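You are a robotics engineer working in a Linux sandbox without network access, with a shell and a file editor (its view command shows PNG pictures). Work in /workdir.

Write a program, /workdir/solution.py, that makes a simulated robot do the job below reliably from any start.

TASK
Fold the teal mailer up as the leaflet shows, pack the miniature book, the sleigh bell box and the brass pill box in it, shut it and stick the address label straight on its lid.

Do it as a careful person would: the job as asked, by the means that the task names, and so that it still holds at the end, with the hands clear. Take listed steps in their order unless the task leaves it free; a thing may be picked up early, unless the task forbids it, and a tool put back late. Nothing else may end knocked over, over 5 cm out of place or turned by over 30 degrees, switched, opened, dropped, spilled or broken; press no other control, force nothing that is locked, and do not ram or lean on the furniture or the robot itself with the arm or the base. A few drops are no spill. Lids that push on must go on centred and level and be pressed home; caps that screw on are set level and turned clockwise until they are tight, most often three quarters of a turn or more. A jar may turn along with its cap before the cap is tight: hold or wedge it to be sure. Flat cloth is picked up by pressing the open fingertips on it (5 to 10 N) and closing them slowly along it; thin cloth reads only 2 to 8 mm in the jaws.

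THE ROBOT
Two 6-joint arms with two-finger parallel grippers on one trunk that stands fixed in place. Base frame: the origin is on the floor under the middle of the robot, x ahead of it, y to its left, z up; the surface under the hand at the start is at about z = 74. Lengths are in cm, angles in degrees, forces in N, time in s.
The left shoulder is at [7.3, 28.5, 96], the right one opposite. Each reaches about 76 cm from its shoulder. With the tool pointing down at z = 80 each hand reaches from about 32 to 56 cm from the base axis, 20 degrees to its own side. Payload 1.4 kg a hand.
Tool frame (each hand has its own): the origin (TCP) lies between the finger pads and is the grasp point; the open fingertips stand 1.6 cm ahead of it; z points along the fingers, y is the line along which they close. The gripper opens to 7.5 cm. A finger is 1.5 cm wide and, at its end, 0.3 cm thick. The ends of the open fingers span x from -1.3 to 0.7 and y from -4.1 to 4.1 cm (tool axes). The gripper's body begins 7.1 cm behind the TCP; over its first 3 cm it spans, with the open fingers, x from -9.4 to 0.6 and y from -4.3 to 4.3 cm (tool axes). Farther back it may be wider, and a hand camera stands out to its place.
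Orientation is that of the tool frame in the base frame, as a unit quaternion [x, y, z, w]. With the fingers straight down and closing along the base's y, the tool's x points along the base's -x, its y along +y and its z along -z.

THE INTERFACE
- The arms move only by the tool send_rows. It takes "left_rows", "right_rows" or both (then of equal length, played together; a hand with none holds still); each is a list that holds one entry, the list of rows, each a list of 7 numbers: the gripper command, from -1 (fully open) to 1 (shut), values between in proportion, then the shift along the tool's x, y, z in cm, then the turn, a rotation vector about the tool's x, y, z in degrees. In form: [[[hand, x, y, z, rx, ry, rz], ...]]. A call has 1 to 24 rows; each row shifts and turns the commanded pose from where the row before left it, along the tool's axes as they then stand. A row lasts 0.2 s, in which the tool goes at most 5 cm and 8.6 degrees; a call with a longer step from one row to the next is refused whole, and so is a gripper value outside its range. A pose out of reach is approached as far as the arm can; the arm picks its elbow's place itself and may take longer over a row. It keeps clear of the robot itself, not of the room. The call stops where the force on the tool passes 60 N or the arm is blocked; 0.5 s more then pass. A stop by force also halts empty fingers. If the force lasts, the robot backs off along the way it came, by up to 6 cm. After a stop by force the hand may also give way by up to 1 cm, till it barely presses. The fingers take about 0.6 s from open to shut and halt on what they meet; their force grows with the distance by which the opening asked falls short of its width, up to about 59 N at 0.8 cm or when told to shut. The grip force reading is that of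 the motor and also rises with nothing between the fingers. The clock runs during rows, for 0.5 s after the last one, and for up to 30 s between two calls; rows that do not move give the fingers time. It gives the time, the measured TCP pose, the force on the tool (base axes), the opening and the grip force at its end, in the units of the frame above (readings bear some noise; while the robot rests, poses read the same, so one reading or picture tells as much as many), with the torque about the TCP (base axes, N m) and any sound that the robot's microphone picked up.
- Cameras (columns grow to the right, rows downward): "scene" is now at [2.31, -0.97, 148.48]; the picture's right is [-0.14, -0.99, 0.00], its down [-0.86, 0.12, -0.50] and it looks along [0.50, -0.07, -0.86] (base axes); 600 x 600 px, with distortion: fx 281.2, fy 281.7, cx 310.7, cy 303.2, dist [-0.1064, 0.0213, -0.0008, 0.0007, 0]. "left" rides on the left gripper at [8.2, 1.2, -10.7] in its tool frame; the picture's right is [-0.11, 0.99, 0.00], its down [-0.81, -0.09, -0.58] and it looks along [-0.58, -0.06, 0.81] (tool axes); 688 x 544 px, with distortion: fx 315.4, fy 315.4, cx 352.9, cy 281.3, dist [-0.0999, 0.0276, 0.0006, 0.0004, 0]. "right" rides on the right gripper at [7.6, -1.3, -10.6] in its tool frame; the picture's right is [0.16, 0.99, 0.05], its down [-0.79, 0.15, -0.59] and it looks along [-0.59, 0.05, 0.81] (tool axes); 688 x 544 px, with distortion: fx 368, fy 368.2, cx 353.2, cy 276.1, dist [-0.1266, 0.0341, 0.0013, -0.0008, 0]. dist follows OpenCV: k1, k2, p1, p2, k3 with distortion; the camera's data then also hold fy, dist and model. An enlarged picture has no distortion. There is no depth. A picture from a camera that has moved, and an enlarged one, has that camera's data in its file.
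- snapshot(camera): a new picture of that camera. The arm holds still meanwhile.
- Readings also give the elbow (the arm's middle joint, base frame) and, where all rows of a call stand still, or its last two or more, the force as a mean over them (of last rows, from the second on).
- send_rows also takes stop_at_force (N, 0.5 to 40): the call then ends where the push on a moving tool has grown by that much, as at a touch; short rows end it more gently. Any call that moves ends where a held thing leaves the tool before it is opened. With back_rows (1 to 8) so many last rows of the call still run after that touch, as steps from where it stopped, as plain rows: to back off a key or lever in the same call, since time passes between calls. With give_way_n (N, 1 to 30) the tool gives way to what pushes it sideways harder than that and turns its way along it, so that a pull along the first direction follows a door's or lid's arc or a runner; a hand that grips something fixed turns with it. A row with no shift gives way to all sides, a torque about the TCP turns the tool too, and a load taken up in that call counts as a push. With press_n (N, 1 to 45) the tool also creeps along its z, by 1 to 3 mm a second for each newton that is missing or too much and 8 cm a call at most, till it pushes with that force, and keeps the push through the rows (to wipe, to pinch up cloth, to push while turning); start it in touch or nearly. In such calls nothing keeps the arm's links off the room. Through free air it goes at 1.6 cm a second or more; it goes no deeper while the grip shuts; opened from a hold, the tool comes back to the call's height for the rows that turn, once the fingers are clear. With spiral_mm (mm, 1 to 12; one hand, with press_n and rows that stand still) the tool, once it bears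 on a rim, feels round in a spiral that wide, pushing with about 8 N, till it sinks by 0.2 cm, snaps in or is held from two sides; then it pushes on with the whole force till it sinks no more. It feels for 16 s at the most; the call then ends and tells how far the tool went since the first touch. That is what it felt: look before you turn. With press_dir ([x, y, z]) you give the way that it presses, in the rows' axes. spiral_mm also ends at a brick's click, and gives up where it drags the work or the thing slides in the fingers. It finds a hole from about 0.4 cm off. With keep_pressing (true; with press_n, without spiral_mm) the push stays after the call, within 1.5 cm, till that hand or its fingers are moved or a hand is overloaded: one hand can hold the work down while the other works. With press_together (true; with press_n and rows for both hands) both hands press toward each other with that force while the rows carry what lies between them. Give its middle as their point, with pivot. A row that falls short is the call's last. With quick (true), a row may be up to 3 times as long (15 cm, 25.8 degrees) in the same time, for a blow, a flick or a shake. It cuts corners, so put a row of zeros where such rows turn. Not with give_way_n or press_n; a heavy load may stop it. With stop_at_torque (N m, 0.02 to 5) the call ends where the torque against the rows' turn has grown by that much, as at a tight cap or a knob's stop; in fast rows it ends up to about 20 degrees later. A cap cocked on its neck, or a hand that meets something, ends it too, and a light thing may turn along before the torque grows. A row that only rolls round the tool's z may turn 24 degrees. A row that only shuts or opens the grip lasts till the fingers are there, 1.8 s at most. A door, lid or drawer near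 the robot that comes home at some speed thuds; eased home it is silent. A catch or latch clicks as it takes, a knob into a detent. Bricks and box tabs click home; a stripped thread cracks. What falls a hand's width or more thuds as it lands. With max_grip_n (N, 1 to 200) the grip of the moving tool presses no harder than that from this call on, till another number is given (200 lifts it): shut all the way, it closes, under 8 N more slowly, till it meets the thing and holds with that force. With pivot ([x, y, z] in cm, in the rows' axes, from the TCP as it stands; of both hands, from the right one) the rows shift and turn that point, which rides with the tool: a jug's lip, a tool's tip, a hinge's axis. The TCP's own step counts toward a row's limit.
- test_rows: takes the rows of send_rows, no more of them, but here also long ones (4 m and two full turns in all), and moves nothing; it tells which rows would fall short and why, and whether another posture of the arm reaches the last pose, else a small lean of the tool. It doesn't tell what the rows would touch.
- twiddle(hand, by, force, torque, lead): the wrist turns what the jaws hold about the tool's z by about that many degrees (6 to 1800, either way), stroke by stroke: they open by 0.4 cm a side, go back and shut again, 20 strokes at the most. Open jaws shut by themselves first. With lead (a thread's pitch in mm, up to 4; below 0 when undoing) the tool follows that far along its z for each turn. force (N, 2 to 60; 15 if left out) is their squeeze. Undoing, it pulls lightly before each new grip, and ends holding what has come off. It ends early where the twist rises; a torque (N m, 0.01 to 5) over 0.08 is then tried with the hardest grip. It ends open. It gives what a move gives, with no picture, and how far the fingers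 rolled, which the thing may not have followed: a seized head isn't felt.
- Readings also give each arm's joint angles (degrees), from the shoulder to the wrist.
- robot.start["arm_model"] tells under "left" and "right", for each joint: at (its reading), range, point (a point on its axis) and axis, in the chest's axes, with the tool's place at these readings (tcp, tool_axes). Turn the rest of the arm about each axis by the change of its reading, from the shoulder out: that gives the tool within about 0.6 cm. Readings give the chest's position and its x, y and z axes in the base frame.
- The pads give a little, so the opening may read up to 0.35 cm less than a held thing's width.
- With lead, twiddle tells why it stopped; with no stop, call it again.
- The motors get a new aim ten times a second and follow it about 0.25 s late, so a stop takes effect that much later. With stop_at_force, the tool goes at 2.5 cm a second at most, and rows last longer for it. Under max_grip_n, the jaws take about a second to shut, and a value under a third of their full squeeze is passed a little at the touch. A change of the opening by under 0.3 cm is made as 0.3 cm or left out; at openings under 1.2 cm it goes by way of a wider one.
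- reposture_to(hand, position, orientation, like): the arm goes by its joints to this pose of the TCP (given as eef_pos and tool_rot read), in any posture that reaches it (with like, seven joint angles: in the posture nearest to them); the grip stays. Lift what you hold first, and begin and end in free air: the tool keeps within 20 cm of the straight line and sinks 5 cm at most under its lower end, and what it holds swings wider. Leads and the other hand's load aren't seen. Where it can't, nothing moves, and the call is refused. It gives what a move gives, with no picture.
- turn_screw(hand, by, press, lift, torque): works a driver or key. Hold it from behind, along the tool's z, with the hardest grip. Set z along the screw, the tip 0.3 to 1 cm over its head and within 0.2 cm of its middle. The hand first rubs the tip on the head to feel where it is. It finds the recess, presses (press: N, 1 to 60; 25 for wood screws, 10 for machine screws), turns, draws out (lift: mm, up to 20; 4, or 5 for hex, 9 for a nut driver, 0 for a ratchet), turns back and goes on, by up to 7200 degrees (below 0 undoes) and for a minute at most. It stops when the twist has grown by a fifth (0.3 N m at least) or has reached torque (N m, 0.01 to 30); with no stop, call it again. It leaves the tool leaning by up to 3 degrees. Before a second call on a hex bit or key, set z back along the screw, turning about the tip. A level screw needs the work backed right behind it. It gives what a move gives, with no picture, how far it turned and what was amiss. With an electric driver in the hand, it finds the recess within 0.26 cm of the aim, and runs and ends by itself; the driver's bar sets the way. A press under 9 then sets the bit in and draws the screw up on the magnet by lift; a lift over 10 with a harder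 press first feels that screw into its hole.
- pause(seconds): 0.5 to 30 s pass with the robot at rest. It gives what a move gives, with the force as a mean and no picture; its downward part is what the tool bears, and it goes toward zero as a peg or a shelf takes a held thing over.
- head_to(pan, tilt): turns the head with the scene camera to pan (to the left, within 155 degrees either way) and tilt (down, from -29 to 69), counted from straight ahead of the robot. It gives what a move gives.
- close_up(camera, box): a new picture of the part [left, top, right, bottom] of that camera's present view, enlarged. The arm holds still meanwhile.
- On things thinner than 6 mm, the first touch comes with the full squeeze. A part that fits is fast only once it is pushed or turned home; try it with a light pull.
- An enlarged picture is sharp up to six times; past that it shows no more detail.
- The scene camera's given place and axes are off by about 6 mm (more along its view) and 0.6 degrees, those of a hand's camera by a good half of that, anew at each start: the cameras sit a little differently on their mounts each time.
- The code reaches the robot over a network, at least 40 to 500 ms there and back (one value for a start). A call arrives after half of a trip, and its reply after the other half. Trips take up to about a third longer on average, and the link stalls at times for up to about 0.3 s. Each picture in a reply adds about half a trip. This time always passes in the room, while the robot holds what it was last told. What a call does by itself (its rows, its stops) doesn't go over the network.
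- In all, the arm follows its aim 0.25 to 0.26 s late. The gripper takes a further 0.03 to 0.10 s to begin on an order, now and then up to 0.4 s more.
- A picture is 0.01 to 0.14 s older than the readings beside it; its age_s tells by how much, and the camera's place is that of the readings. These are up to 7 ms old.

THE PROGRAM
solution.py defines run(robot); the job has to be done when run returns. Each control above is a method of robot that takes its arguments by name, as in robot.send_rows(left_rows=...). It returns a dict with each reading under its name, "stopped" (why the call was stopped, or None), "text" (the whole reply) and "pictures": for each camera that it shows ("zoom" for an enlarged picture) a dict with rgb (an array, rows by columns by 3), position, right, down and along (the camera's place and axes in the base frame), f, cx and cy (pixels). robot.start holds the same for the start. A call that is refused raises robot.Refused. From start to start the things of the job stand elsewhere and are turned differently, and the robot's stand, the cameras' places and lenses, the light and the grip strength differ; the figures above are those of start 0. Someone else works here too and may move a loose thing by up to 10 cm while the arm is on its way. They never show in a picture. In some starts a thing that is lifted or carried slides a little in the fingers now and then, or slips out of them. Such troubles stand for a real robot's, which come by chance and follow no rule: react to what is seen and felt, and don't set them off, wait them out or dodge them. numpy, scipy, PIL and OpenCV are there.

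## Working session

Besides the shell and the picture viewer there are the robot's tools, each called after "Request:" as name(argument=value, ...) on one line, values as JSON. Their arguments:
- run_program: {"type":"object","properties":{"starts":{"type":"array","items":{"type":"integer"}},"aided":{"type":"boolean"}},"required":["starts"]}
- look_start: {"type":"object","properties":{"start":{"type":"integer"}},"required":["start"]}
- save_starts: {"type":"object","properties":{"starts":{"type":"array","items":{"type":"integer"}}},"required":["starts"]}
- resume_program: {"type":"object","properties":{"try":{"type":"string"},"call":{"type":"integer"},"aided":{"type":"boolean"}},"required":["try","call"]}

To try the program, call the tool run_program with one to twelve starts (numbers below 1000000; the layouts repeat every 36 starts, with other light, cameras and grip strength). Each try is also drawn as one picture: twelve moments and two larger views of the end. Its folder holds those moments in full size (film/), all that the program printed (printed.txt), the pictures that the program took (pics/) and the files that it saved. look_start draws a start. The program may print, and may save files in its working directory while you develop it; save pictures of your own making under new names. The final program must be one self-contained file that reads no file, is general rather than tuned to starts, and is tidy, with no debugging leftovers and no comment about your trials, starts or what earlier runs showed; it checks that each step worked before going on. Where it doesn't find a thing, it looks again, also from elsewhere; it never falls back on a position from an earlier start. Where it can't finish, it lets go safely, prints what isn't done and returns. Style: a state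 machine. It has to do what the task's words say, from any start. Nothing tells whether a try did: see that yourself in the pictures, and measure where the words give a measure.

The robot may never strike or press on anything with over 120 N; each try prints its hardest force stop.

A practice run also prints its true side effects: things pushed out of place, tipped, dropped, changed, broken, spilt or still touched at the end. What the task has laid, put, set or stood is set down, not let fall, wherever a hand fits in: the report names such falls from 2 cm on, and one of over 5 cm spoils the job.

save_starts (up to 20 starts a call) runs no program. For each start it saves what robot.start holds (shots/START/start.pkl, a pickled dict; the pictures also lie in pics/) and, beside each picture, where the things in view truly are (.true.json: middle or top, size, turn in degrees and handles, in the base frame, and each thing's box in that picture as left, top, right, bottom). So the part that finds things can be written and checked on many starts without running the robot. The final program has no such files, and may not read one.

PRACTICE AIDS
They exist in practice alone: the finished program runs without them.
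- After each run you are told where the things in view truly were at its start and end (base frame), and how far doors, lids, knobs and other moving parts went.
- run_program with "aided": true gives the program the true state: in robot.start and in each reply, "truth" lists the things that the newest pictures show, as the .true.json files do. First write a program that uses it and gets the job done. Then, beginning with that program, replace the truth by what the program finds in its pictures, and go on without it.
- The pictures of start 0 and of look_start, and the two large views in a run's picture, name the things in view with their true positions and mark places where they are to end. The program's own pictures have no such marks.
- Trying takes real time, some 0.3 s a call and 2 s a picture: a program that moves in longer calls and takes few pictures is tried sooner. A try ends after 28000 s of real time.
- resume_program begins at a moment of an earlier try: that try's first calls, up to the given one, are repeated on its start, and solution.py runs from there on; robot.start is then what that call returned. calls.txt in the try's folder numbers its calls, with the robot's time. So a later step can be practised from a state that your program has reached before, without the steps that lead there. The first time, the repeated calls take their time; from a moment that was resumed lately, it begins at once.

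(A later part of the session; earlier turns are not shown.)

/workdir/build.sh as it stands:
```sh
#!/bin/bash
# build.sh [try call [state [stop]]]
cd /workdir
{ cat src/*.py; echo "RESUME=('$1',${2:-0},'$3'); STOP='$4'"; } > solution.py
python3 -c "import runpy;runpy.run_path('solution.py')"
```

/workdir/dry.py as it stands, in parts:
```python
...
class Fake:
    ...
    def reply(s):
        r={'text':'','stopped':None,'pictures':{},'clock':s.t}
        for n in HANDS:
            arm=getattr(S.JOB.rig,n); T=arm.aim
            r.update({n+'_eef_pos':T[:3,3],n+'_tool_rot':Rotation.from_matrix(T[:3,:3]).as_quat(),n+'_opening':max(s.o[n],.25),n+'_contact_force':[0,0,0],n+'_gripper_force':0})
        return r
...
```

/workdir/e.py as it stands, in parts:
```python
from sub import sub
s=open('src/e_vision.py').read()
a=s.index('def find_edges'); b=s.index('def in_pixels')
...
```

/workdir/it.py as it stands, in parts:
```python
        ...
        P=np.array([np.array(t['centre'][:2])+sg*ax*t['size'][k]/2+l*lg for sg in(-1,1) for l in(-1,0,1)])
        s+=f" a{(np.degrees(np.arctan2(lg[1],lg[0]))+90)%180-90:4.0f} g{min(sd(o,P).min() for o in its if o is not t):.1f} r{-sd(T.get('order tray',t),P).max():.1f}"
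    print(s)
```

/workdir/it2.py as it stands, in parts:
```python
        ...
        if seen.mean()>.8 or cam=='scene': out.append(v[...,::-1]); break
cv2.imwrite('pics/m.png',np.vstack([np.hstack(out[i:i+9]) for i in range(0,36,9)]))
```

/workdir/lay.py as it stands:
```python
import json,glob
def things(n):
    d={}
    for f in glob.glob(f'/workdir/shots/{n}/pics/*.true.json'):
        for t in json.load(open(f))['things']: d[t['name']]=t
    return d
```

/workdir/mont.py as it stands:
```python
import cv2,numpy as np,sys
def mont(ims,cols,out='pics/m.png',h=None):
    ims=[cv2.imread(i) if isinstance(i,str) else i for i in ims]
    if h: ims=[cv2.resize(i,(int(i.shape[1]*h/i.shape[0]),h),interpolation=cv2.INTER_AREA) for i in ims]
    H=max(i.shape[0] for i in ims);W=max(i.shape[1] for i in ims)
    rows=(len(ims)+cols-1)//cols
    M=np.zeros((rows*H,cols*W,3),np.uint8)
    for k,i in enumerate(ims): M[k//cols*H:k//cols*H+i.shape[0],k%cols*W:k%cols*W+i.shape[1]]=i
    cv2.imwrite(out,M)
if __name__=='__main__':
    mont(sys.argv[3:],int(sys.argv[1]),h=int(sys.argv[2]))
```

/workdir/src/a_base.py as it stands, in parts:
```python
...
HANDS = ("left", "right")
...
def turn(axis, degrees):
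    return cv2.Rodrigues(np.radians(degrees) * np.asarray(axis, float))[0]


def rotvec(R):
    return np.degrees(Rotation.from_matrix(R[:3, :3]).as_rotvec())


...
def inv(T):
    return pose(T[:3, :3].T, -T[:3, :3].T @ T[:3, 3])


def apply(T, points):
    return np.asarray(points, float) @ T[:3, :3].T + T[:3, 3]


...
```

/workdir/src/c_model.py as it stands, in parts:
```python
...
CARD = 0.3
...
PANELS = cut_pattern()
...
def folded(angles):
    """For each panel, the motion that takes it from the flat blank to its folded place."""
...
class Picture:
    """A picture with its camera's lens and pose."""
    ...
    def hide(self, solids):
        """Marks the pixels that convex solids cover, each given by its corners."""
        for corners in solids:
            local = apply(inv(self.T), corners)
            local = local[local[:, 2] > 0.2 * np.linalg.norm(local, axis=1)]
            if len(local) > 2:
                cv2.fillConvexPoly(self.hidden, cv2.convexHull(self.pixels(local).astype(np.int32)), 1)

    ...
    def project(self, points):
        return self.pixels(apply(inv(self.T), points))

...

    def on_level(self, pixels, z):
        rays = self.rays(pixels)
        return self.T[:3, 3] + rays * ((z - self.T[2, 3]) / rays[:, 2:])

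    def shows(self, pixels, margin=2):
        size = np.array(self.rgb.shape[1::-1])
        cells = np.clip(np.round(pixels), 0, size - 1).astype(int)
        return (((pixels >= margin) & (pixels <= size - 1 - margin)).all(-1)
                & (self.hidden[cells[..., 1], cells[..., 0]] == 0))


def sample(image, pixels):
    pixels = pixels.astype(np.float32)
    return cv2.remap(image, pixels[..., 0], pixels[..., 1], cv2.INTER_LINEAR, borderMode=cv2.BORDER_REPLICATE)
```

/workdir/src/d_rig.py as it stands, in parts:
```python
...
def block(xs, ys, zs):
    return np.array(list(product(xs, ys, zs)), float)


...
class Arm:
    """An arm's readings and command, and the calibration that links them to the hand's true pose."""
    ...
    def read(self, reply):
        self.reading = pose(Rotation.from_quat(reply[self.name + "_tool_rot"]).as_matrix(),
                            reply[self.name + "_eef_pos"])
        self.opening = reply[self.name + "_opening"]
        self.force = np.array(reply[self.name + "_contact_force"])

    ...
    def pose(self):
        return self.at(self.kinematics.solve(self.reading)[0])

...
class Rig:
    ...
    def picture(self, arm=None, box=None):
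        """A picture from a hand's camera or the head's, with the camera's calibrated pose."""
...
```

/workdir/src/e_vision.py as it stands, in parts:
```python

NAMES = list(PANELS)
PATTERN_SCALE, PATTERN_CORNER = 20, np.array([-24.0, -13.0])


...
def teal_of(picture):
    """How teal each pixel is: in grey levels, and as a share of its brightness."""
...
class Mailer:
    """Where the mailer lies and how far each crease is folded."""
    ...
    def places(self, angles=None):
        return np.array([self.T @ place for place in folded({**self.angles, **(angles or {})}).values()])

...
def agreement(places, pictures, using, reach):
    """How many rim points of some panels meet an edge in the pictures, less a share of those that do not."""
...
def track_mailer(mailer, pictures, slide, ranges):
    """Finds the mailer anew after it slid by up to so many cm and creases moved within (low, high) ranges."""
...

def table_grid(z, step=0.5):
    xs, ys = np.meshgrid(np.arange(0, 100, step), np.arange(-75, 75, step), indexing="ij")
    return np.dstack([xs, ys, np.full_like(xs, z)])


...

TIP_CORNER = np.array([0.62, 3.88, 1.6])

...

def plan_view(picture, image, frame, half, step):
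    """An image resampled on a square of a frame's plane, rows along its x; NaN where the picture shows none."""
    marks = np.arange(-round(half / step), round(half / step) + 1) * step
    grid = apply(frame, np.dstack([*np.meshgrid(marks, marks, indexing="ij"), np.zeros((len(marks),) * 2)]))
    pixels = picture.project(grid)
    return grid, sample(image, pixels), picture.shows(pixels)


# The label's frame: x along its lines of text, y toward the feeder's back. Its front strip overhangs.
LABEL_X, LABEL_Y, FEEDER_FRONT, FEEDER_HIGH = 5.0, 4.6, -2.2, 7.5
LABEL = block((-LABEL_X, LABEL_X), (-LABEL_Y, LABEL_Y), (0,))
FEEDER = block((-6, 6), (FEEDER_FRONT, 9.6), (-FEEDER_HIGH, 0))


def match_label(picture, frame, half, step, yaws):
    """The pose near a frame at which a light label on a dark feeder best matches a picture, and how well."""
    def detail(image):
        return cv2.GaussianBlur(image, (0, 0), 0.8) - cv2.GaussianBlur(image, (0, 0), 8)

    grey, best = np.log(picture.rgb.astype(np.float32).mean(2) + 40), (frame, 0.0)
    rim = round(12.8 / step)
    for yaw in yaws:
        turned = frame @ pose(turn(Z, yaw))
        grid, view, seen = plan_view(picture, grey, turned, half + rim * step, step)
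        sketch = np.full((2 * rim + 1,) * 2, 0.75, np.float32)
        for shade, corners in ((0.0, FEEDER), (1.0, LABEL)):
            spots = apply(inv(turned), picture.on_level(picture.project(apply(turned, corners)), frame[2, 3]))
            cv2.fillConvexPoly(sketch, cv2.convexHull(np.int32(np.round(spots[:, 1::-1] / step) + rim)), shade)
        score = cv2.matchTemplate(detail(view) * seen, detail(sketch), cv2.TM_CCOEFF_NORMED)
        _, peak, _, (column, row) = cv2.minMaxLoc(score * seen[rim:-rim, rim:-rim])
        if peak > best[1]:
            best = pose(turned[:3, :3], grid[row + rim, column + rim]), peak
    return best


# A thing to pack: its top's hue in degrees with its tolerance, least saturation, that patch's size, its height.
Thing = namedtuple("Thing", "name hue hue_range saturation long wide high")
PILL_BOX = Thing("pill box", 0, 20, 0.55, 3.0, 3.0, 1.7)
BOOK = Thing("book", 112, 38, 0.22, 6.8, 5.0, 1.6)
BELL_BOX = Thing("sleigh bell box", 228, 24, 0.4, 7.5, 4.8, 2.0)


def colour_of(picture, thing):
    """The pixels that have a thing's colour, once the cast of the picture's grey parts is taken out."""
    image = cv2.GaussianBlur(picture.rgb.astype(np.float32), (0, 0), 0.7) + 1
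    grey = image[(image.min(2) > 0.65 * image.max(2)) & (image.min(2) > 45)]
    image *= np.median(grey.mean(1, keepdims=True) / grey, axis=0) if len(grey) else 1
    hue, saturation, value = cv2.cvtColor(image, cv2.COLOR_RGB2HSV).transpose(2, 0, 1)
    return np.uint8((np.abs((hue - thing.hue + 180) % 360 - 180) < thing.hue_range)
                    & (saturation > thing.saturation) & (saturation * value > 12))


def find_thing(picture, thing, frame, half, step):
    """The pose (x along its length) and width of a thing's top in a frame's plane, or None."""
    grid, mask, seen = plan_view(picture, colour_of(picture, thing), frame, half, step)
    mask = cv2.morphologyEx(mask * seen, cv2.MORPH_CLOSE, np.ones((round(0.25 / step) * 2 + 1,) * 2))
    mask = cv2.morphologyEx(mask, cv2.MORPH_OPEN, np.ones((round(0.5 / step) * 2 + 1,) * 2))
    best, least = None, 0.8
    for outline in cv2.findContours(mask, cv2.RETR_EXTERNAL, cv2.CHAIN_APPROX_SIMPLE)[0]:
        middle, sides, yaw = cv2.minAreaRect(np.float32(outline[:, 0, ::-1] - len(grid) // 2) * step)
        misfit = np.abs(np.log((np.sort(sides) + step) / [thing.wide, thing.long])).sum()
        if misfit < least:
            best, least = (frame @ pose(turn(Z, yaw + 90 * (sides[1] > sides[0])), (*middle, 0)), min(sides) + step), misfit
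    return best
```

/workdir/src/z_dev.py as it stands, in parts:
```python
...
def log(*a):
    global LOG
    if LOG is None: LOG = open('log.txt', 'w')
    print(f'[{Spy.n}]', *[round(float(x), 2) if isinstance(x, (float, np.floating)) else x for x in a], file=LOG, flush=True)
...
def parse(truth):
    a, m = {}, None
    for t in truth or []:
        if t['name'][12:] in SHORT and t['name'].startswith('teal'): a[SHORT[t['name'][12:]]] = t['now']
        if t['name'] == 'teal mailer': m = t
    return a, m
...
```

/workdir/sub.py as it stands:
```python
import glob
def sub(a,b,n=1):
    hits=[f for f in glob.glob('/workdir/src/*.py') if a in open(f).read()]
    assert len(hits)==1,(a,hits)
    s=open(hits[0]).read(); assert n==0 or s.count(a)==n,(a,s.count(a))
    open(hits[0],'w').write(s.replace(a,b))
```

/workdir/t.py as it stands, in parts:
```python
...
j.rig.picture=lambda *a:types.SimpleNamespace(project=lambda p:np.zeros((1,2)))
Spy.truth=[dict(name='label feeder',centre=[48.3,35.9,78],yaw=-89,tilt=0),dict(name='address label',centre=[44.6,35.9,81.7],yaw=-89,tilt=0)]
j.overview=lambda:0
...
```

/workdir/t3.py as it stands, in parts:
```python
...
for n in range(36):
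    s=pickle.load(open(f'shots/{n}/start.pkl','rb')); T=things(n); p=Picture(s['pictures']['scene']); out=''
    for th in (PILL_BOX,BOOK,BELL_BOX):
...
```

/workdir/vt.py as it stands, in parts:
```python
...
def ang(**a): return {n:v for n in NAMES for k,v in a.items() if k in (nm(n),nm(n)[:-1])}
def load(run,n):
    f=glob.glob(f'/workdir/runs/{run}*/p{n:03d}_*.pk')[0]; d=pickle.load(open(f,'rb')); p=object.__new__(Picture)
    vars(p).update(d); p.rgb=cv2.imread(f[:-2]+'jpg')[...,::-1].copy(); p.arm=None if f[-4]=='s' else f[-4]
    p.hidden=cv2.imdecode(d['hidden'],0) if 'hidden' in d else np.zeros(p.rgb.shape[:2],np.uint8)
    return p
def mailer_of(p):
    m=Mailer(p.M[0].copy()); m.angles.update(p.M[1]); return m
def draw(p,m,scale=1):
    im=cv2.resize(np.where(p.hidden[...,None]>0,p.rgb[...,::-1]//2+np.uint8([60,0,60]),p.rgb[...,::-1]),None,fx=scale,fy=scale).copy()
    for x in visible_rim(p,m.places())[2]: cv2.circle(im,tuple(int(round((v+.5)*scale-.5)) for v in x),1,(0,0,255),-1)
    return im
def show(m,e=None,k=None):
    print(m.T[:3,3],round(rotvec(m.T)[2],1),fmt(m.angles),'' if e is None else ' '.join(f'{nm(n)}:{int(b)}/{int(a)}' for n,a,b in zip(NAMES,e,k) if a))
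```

```bash
cd /workdir && cat > it3.py <<'E'
from dry import *
from lay import things
out=[]; k=2.5
for n in range(36):
    s=pickle.load(open(f'shots/{n}/start.pkl','rb')); T=things(n); z=T['teal mailer']['centre'][2]
    p=Picture(s['pictures']['scene'])
    xs,ys=np.meshgrid(np.arange(88,8,-1/k),np.arange(62,-58,-1/k),indexing='ij')
    v=np.clip(sample(p.rgb,p.project(np.dstack([xs,ys,xs*0+z])))[...,::-1]*1.15,0,255).astype(np.uint8).copy()
    for name in NAMES:
        P=apply(pose(turn(Z,-90),(40,3,0)),np.c_[PANELS[name][3],np.zeros(len(PANELS[name][3]))])
        cv2.polylines(v,[np.int32(np.c_[62-P[:,1],88-P[:,0]]*k)],True,(0,0,255),1)
    cv2.putText(v,str(n),(3,190),0,.7,(0,255,255),2); out.append(v)
cv2.imwrite('pics/m.png',np.vstack([np.hstack(out[i:i+6]) for i in range(0,36,6)]))
E
python3 it3.py
```

```text
(no output)
```

View /workdir/pics/m.png

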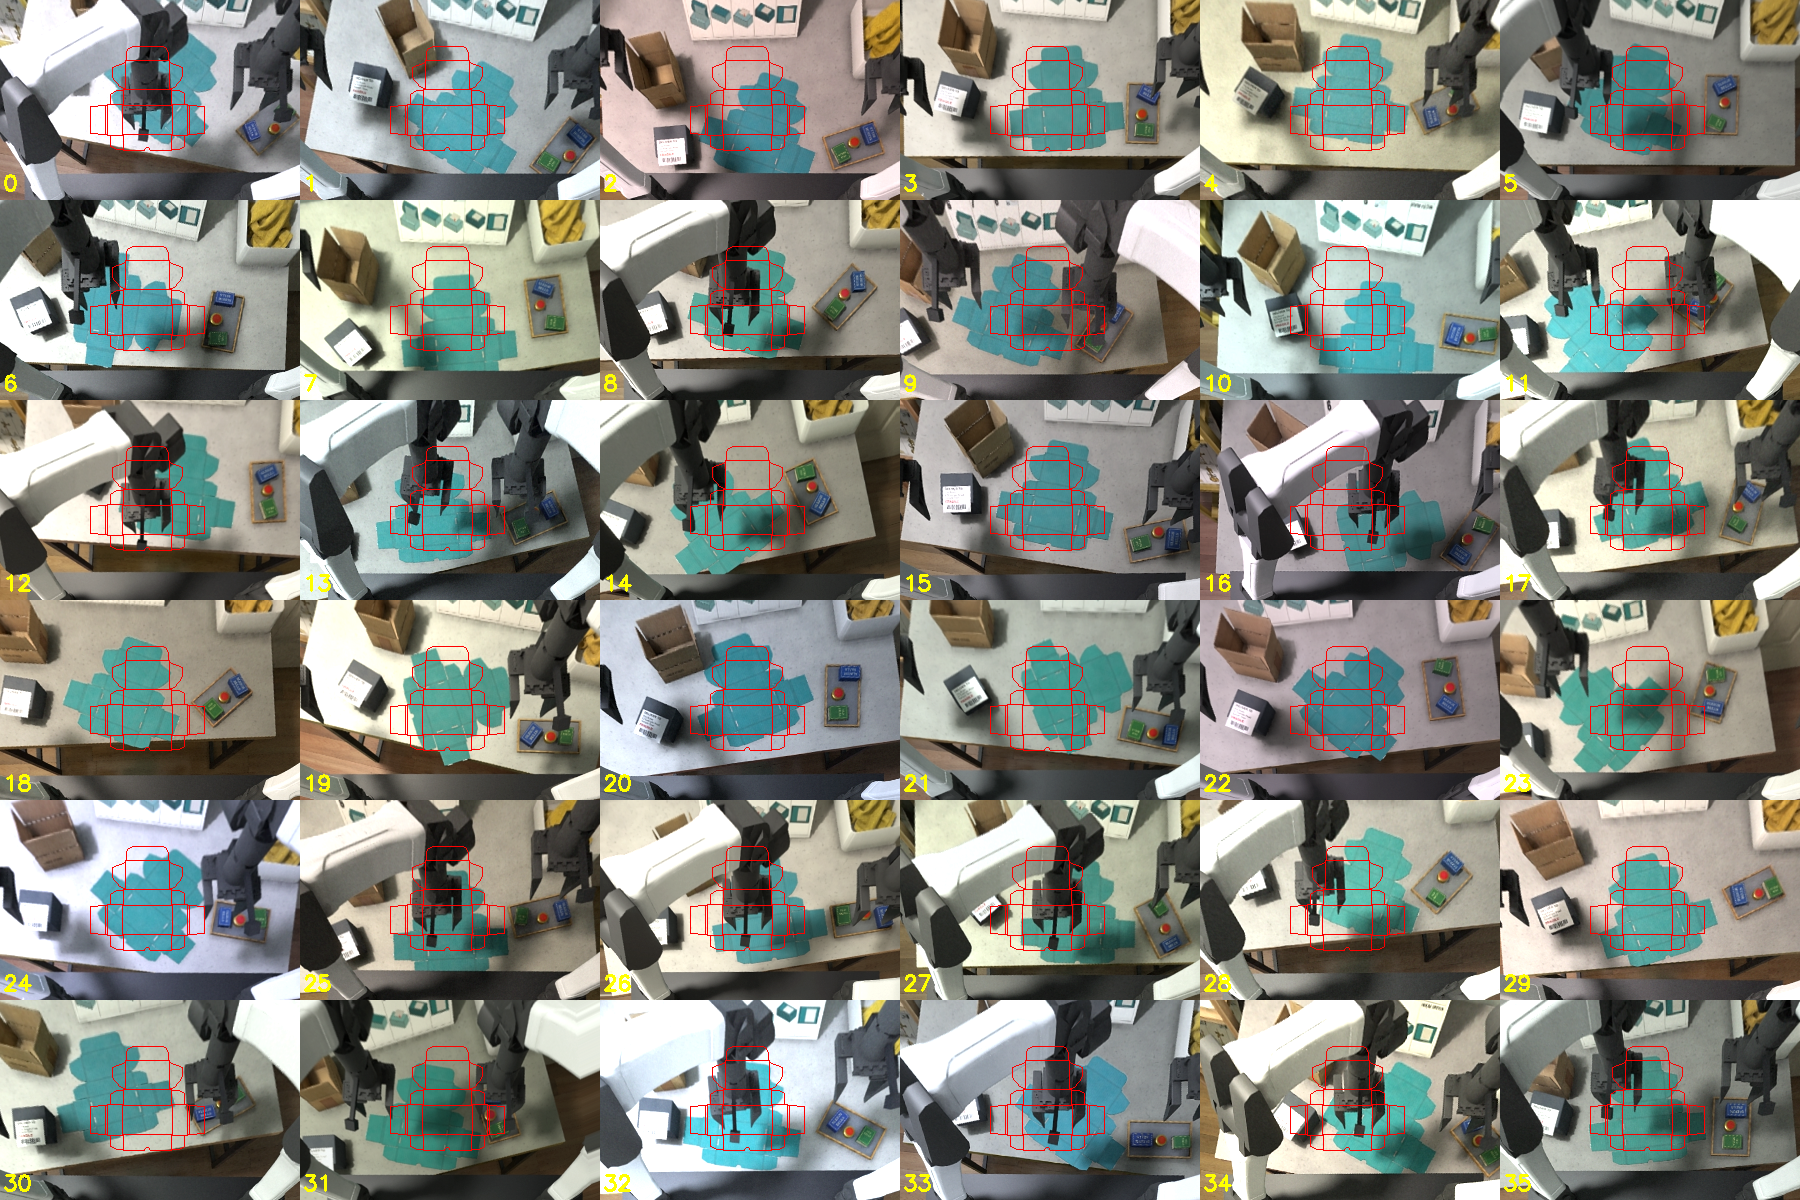

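```bash
cd /workdir && cp -r src src_old && python3 - <<'E'
from lay import things
import numpy as np
print(sorted({k for n in range(36) for k in things(n) if 'teal' not in k}))
for k in ('order tray','mailing carton'):
    a=np.array([things(n)[k]['size']+things(n)[k]['centre'] for n in range(36) if k in things(n)]); print(k,len(a),a.min(0),a.max(0))
s=open('src/e_vision.py').read()
a=s.index('def table_grid'); b=s.index('TIP_CORNER =')
s=s[:a]+s[b:]
a=s.index('def plan_view')
s=s[:a]+'''def plan_view(picture, image, frame, half, step):
    """An image resampled on a square of a frame's plane, rows along its x: places, values and which are seen."""
    marks = np.arange(-round(half / step), round(half / step) + 1) * step
    grid = apply(frame, np.dstack([*np.meshgrid(marks, marks, indexing="ij"), np.zeros((len(marks),) * 2)]))
    pixels = picture.project(grid)
    return grid, sample(image, pixels), picture.shows(pixels)


def match_sketch(picture, image, solids, frame, half, step, yaws):
    """The pose near a frame at which shaded convex solids best match an image of a picture, and how well."""
    def detail(view):
        return cv2.GaussianBlur(view, (0, 0), 0.8) - cv2.GaussianBlur(view, (0, 0), 8)

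    best = frame, 0.0
    for yaw in yaws:
        turned = frame @ pose(turn(Z, yaw))
        outlines = [apply(inv(turned), picture.on_level(apply(turned, corners), frame[2, 3]))[:, 1::-1] / step
                    for _, corners in solids]
        rim = round(np.abs(np.vstack(outlines)).max() + 3 / step)
        sketch = np.zeros((2 * rim + 1,) * 2, np.float32)
        for (shade, _), outline in zip(solids, outlines):
            cv2.fillConvexPoly(sketch, cv2.convexHull(np.int32(np.round(outline) + rim)), shade)
        grid, view, seen = plan_view(picture, np.float32(image), turned, half + rim * step, step)
        view, sketch = detail(view) * seen, detail(sketch)
        energy = cv2.boxFilter(view * view, -1, sketch.shape, normalize=False)[rim:-rim, rim:-rim]
        score = cv2.matchTemplate(view, sketch, cv2.TM_CCORR) / np.sqrt((energy + 5) * (sketch * sketch).sum())
        _, peak, _, (column, row) = cv2.minMaxLoc(score)
        if peak > best[1]:
            best = pose(turned[:3, :3], grid[row + rim, column + rim]), peak
    return best


def search_mailer(mailer, picture, half, yaws):
    """Moves the mailer to where its shape best matches the teal in a picture; tells how well it does."""
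    solids = [(1.0, apply(place, outline)) for place, outline in zip(folded(mailer.angles).values(), OUTLINES)]
    teal = teal_of(picture)[..., 1] > 0.22
    rough, _ = match_sketch(picture, teal, solids, mailer.T, half, 0.6, yaws)
    mailer.T, match = match_sketch(picture, teal, solids, rough, 4, 0.3, range(-8, 9, 2))
    return match


# The label's frame: x along its lines of text, y toward the feeder's back. Its front strip overhangs.
LABEL_X, LABEL_Y, FEEDER_HIGH = 5.0, 4.6, 7.5
LABEL = block((-LABEL_X, LABEL_X), (-LABEL_Y, LABEL_Y), (0,))
FEEDER = block((-6, 6), (-2.2, 9.6), (-FEEDER_HIGH, 0))
TRAY = block((-6.8, 6.8), (-11.6, 11.6), (0, 1.2))
CARTON = block((-8, 8), (-6.5, 6.5), (0, 12))


def match_label(picture, frame, half, step, yaws):
    """The pose of a light label on a dark feeder near a frame, and how well it matches."""
    return match_sketch(picture, np.log(picture.rgb.mean(2) + 40), [(-0.75, FEEDER), (0.25, LABEL)], frame, half, step, yaws)


Colour = namedtuple("Colour", "hue hue_range saturation")
BROWN = Colour(33, 16, 0.3)
# A thing to pack: the colour and size of the patch on its top, and its height.
Thing = namedtuple("Thing", "name colour long wide high")
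PILL_BOX = Thing("pill box", Colour(0, 20, 0.55), 3.0, 3.0, 1.7)
BOOK = Thing("book", Colour(112, 38, 0.22), 6.8, 5.0, 1.6)
BELL_BOX = Thing("sleigh bell box", Colour(228, 24, 0.4), 7.5, 4.8, 2.0)


def coloured(picture, colour):
    """The pixels that have a colour, once the cast of the picture's grey parts is taken out."""
    image = cv2.GaussianBlur(picture.rgb.astype(np.float32), (0, 0), 0.7) + 1
    grey = image[(image.min(2) > 0.65 * image.max(2)) & (image.min(2) > 45)]
    image *= np.median(grey.mean(1, keepdims=True) / grey, axis=0) if len(grey) else 1
    hue, saturation, value = cv2.cvtColor(image, cv2.COLOR_RGB2HSV).transpose(2, 0, 1)
    return np.uint8((np.abs((hue - colour.hue + 180) % 360 - 180) < colour.hue_range)
                    & (saturation > colour.saturation) & (saturation * value > 12))


'''+s[s.index('def find_thing'):].replace('colour_of(picture, thing)','coloured(picture, thing.colour)')
s=s.replace("NAMES = list(PANELS)\n","NAMES = list(PANELS)\nOUTLINES = [np.array([(x, y, CARD / 2) for x, y in panel[3]]) for panel in PANELS.values()]\n")
open('src/e_vision.py','w').write(s)
from sub import sub
sub('''    def on_level(self, pixels, z):
        rays = self.rays(pixels)
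''','''    def on_level(self, points, z):
        """Where the lines of sight through points meet a level."""
        rays = points - self.T[:3, 3]
''')
E
./build.sh x 0 '' next; cat > t3.py <<'E'
from dry import *
from lay import things
import time
t0=time.time()
for n in range(36):
    s=pickle.load(open(f'shots/{n}/start.pkl','rb')); T=things(n); p=Picture(s['pictures']['scene']); z=T['teal mailer']['centre'][2]-.2
    for h in HANDS: p.hide(Arm(s,h).solids())
    def rep(name,F,m,mod=360):
        if name not in T: return f' | ({F[0,3]:.0f},{F[1,3]:.0f}) {m:.2f}'
        return f" | {np.linalg.norm(F[:2,3]-T[name]['centre'][:2]):.0f} {(rotvec(F)[2]-T[name]['yaw']+mod/2)%mod-mod/2:.0f} {m:.2f}"
    m=Mailer(pose(p=(40,5,z))); q=search_mailer(m,p,25,range(0,360,8)); out=rep('teal mailer',m.T,q)
    F,_=match_label(p,pose(p=(42,28,z+7.5)),36,.4,range(-180,1,10)); out+=rep('address label',*match_label(p,F,2,.2,[k+d for k in range(0,360,90) for d in range(-9,10,3)]))
    b=coloured(p,BROWN)
    out+=rep('order tray',*match_sketch(p,b,[(1.,TRAY),(0.,TRAY*[.84,.9,0]+.6*Z)],pose(p=(42,-32,z)),24,.4,range(0,180,6)),180)
    out+=rep('mailing carton',*match_sketch(p,b,[(1.,CARTON)],pose(p=(64,36,z)),24,.6,range(0,180,15)),180)
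    print(n,out)
print(time.time()-t0)
E
python3 t3.py
```

```text
['address label', 'brass pill box', 'label feeder', 'mailing carton', 'mailing carton back flap', 'mailing carton front flap', 'mailing carton left flap', 'mailing carton right flap', 'miniature book', 'order tray', 'sleigh bell box']
order tray 24 [ 12.9  21.3   1.1  27.2 -45.6  73.7] [ 15.   24.8   1.3  52.9 -17.6  75.4]
mailing carton 4 [16.8 12.8  6.2 54.2 29.8 76.1] [16.8 12.8  6.2 63.9 38.5 77.3]
0  | 1 0 0.60 | 38 -89 0.23 | 31 -53 0.33 | (83,19) 0.45
1  | 0 0 0.90 | 0 -2 0.69 | 1 3 0.36 | (68,14) 0.75
2  | 1 1 0.74 | 1 -2 0.58 | 1 0 0.63 | 1 2 0.82
3  | 2 -1 0.84 | 2 -2 0.58 | 1 -5 0.54 | (66,31) 0.84
4  | 1 -1 0.88 | 1 -1 0.62 | 8 88 0.50 | (67,29) 0.88
5  | 1 -0 0.74 | 1 2 0.39 | (46,-26) 0.69 | (87,60) 0.14
6  | 1 -1 0.76 | 1 -90 0.51 | 1 -1 0.62 | (38,23) 0.02
7  | 1 1 0.68 | 1 0 0.60 | 1 -2 0.76 | 2 -4 0.81
8  | 2 -1 0.70 | 48 71 0.24 | (49,-36) 0.58 | (76,64) 0.20
9  | 2 -0 0.85 | 3 -7 0.25 | 2 3 0.51 | (47,50) 0.01
10  | 0 -1 0.69 | 1 -1 0.66 | 1 2 0.56 | (60,29) 0.83
11  | 1 1 0.63 | 2 -88 0.27 | (49,-20) 0.42 | (36,25) 0.01
12  | 1 0 0.60 | 30 -34 0.33 | 1 -3 0.72 | (81,20) 0.40
13  | 1 1 0.76 | 16 103 0.49 | (41,-31) 0.44 | (72,61) 0.05
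14  | 0 -1 0.70 | 54 -49 0.23 | (51,-22) 0.82 | (60,66) 0.08
15  | 0 0 0.93 | 1 -1 0.59 | 0 1 0.46 | (68,26) 0.73
16  | 1 -1 0.56 | 38 35 0.28 | 0 -2 0.61 | (64,25) 0.38
17  | 1 -1 0.68 | 1 -16 0.36 | 1 -3 0.44 | (72,66) 0.14
18  | 2 1 0.86 | 2 0 0.53 | 1 1 0.55 | (71,53) 0.71
19  | 0 1 0.84 | 1 0 0.55 | 1 2 0.43 | (79,23) 0.68
20  | 0 1 0.92 | 1 -1 0.70 | 0 2 0.68 | 1 -4 0.88
21  | 1 -0 0.90 | 2 1 0.71 | 2 0 0.52 | (77,33) 0.85
22  | 0 -1 0.87 | 1 -1 0.69 | 0 -2 0.72 | 0 -2 0.82
23  | 1 -0 0.67 | 15 92 0.51 | (14,-14) 0.38 | (52,48) 0.03
24  | 1 0 0.91 | 1 -2 0.57 | 0 -2 0.35 | (69,39) 0.75
25  | 1 -1 0.60 | 53 69 0.24 | (42,-34) 0.60 | (54,64) 0.17
26  | 1 -0 0.66 | 52 -51 0.22 | (41,-42) 0.48 | (56,51) 0.21
27  | 1 -1 0.66 | 37 50 0.27 | (38,-43) 0.55 | (75,54) 0.28
28  | 3 -0 0.64 | 35 77 0.25 | (56,-35) 0.34 | (77,38) 0.29
29  | 2 -0 0.91 | 2 -3 0.71 | 2 -3 0.59 | (66,39) 0.83
30  | 1 -0 0.94 | 0 0 0.65 | 24 -24 0.30 | (66,50) 0.71
31  | 1 0 0.76 | 2 -14 0.25 | 1 1 0.37 | (32,29) 0.06
32  | 1 1 0.73 | 50 -74 0.27 | (36,-38) 0.58 | (67,62) 0.25
33  | 1 0 0.73 | 44 68 0.28 | 1 1 0.49 | (87,49) 0.29
34  | 0 0 0.73 | 39 117 0.32 | (31,-50) 0.49 | (45,60) 0.31
35  | 1 0 0.80 | 2 -2 0.34 | 1 2 0.50 | (72,66) 0.13
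28.636426210403442
```

```bash
cd /workdir && ls runs/043_start15/*_s.jpg | tail -2; cat > t5.py <<'E'
from vt import *
out=[]
for run,n in (('043',461),('070',512)):
    p=load(run,n); m=mailer_of(p); m.angles.update(ang(lid=91,tuck=89,W=92)); show(m)
    print('search',search_mailer(m,p,12,range(-32,33,8))); show(m)
    e,k=track_mailer(m,[p],1.5,{}); show(m,e,k); out.append(draw(p,m))
    print([(a,round(agreement(m.places({'lid':a}),[p],None,.35))) for a in (50,60,70,80,84,88,91)])
cv2.imwrite('pics/m.png',np.hstack(out))
E
python3 t5.py
```

```text
runs/043_start15/p454_s.jpg
runs/043_start15/p461_s.jpg
[40.09 -6.94 74.65] -89.5 front=89 back=93 lid=91 tuck=89 Ol=91 Tl=90 Il=98 FEl=97 BEl=95 Wl=92 Or=91 Tr=80 Ir=100 FEr=94 BEr=97 Wr=92 
search 0.9321151971817017
[40.09 -6.94 74.65] -89.5 front=89 back=93 lid=91 tuck=89 Ol=91 Tl=90 Il=98 FEl=97 BEl=95 Wl=92 Or=91 Tr=80 Ir=100 FEr=94 BEr=97 Wr=92 
[40.15 -7.08 74.65] -89.4 front=89 back=93 lid=90 tuck=89 Ol=90 Tl=90 Il=98 FEl=97 BEl=96 Wl=92 Or=91 Tr=80 Ir=100 FEr=95 BEr=97 Wr=92 floor:42/46 front:126/128 back:38/42 lid:38/40 Ol:8/13 Tl:26/28 Il:2/10 FEl:5/20 BEl:4/10 Or:35/39 Tr:25/28 Ir:0/4 FEr:4/13 BEr:2/7
[(50, 217), (60, 192), (70, 186), (80, 230), (84, 233), (88, 238), (91, 241)]
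[40.14 -7.01 74.65] -89.4 front=89 back=93 lid=91 tuck=89 Ol=91 Tl=90 Il=97 FEl=98 BEl=97 Wl=92 Or=90 Tr=80 Ir=100 FEr=94 BEr=97 Wr=92 
search 0.739982008934021
[36.86 -8.23 74.65] -93.4 front=89 back=93 lid=91 tuck=89 Ol=91 Tl=90 Il=97 FEl=98 BEl=97 Wl=92 Or=90 Tr=80 Ir=100 FEr=94 BEr=97 Wr=92 
[36.94 -8.13 74.65] -94.2 front=89 back=93 lid=91 tuck=89 Ol=91 Tl=89 Il=97 FEl=98 BEl=96 Wl=92 Or=90 Tr=80 Ir=100 FEr=95 BEr=97 Wr=92 floor:42/45 front:123/129 back:38/42 lid:40/42 Ol:4/13 Tl:26/28 Il:0/7 FEl:3/18 BEl:4/13 Or:35/39 Tr:26/28 Ir:0/4 FEr:4/16 BEr:2/8
[(50, 220), (60, 194), (70, 186), (80, 241), (84, 247), (88, 242), (91, 245)]
```

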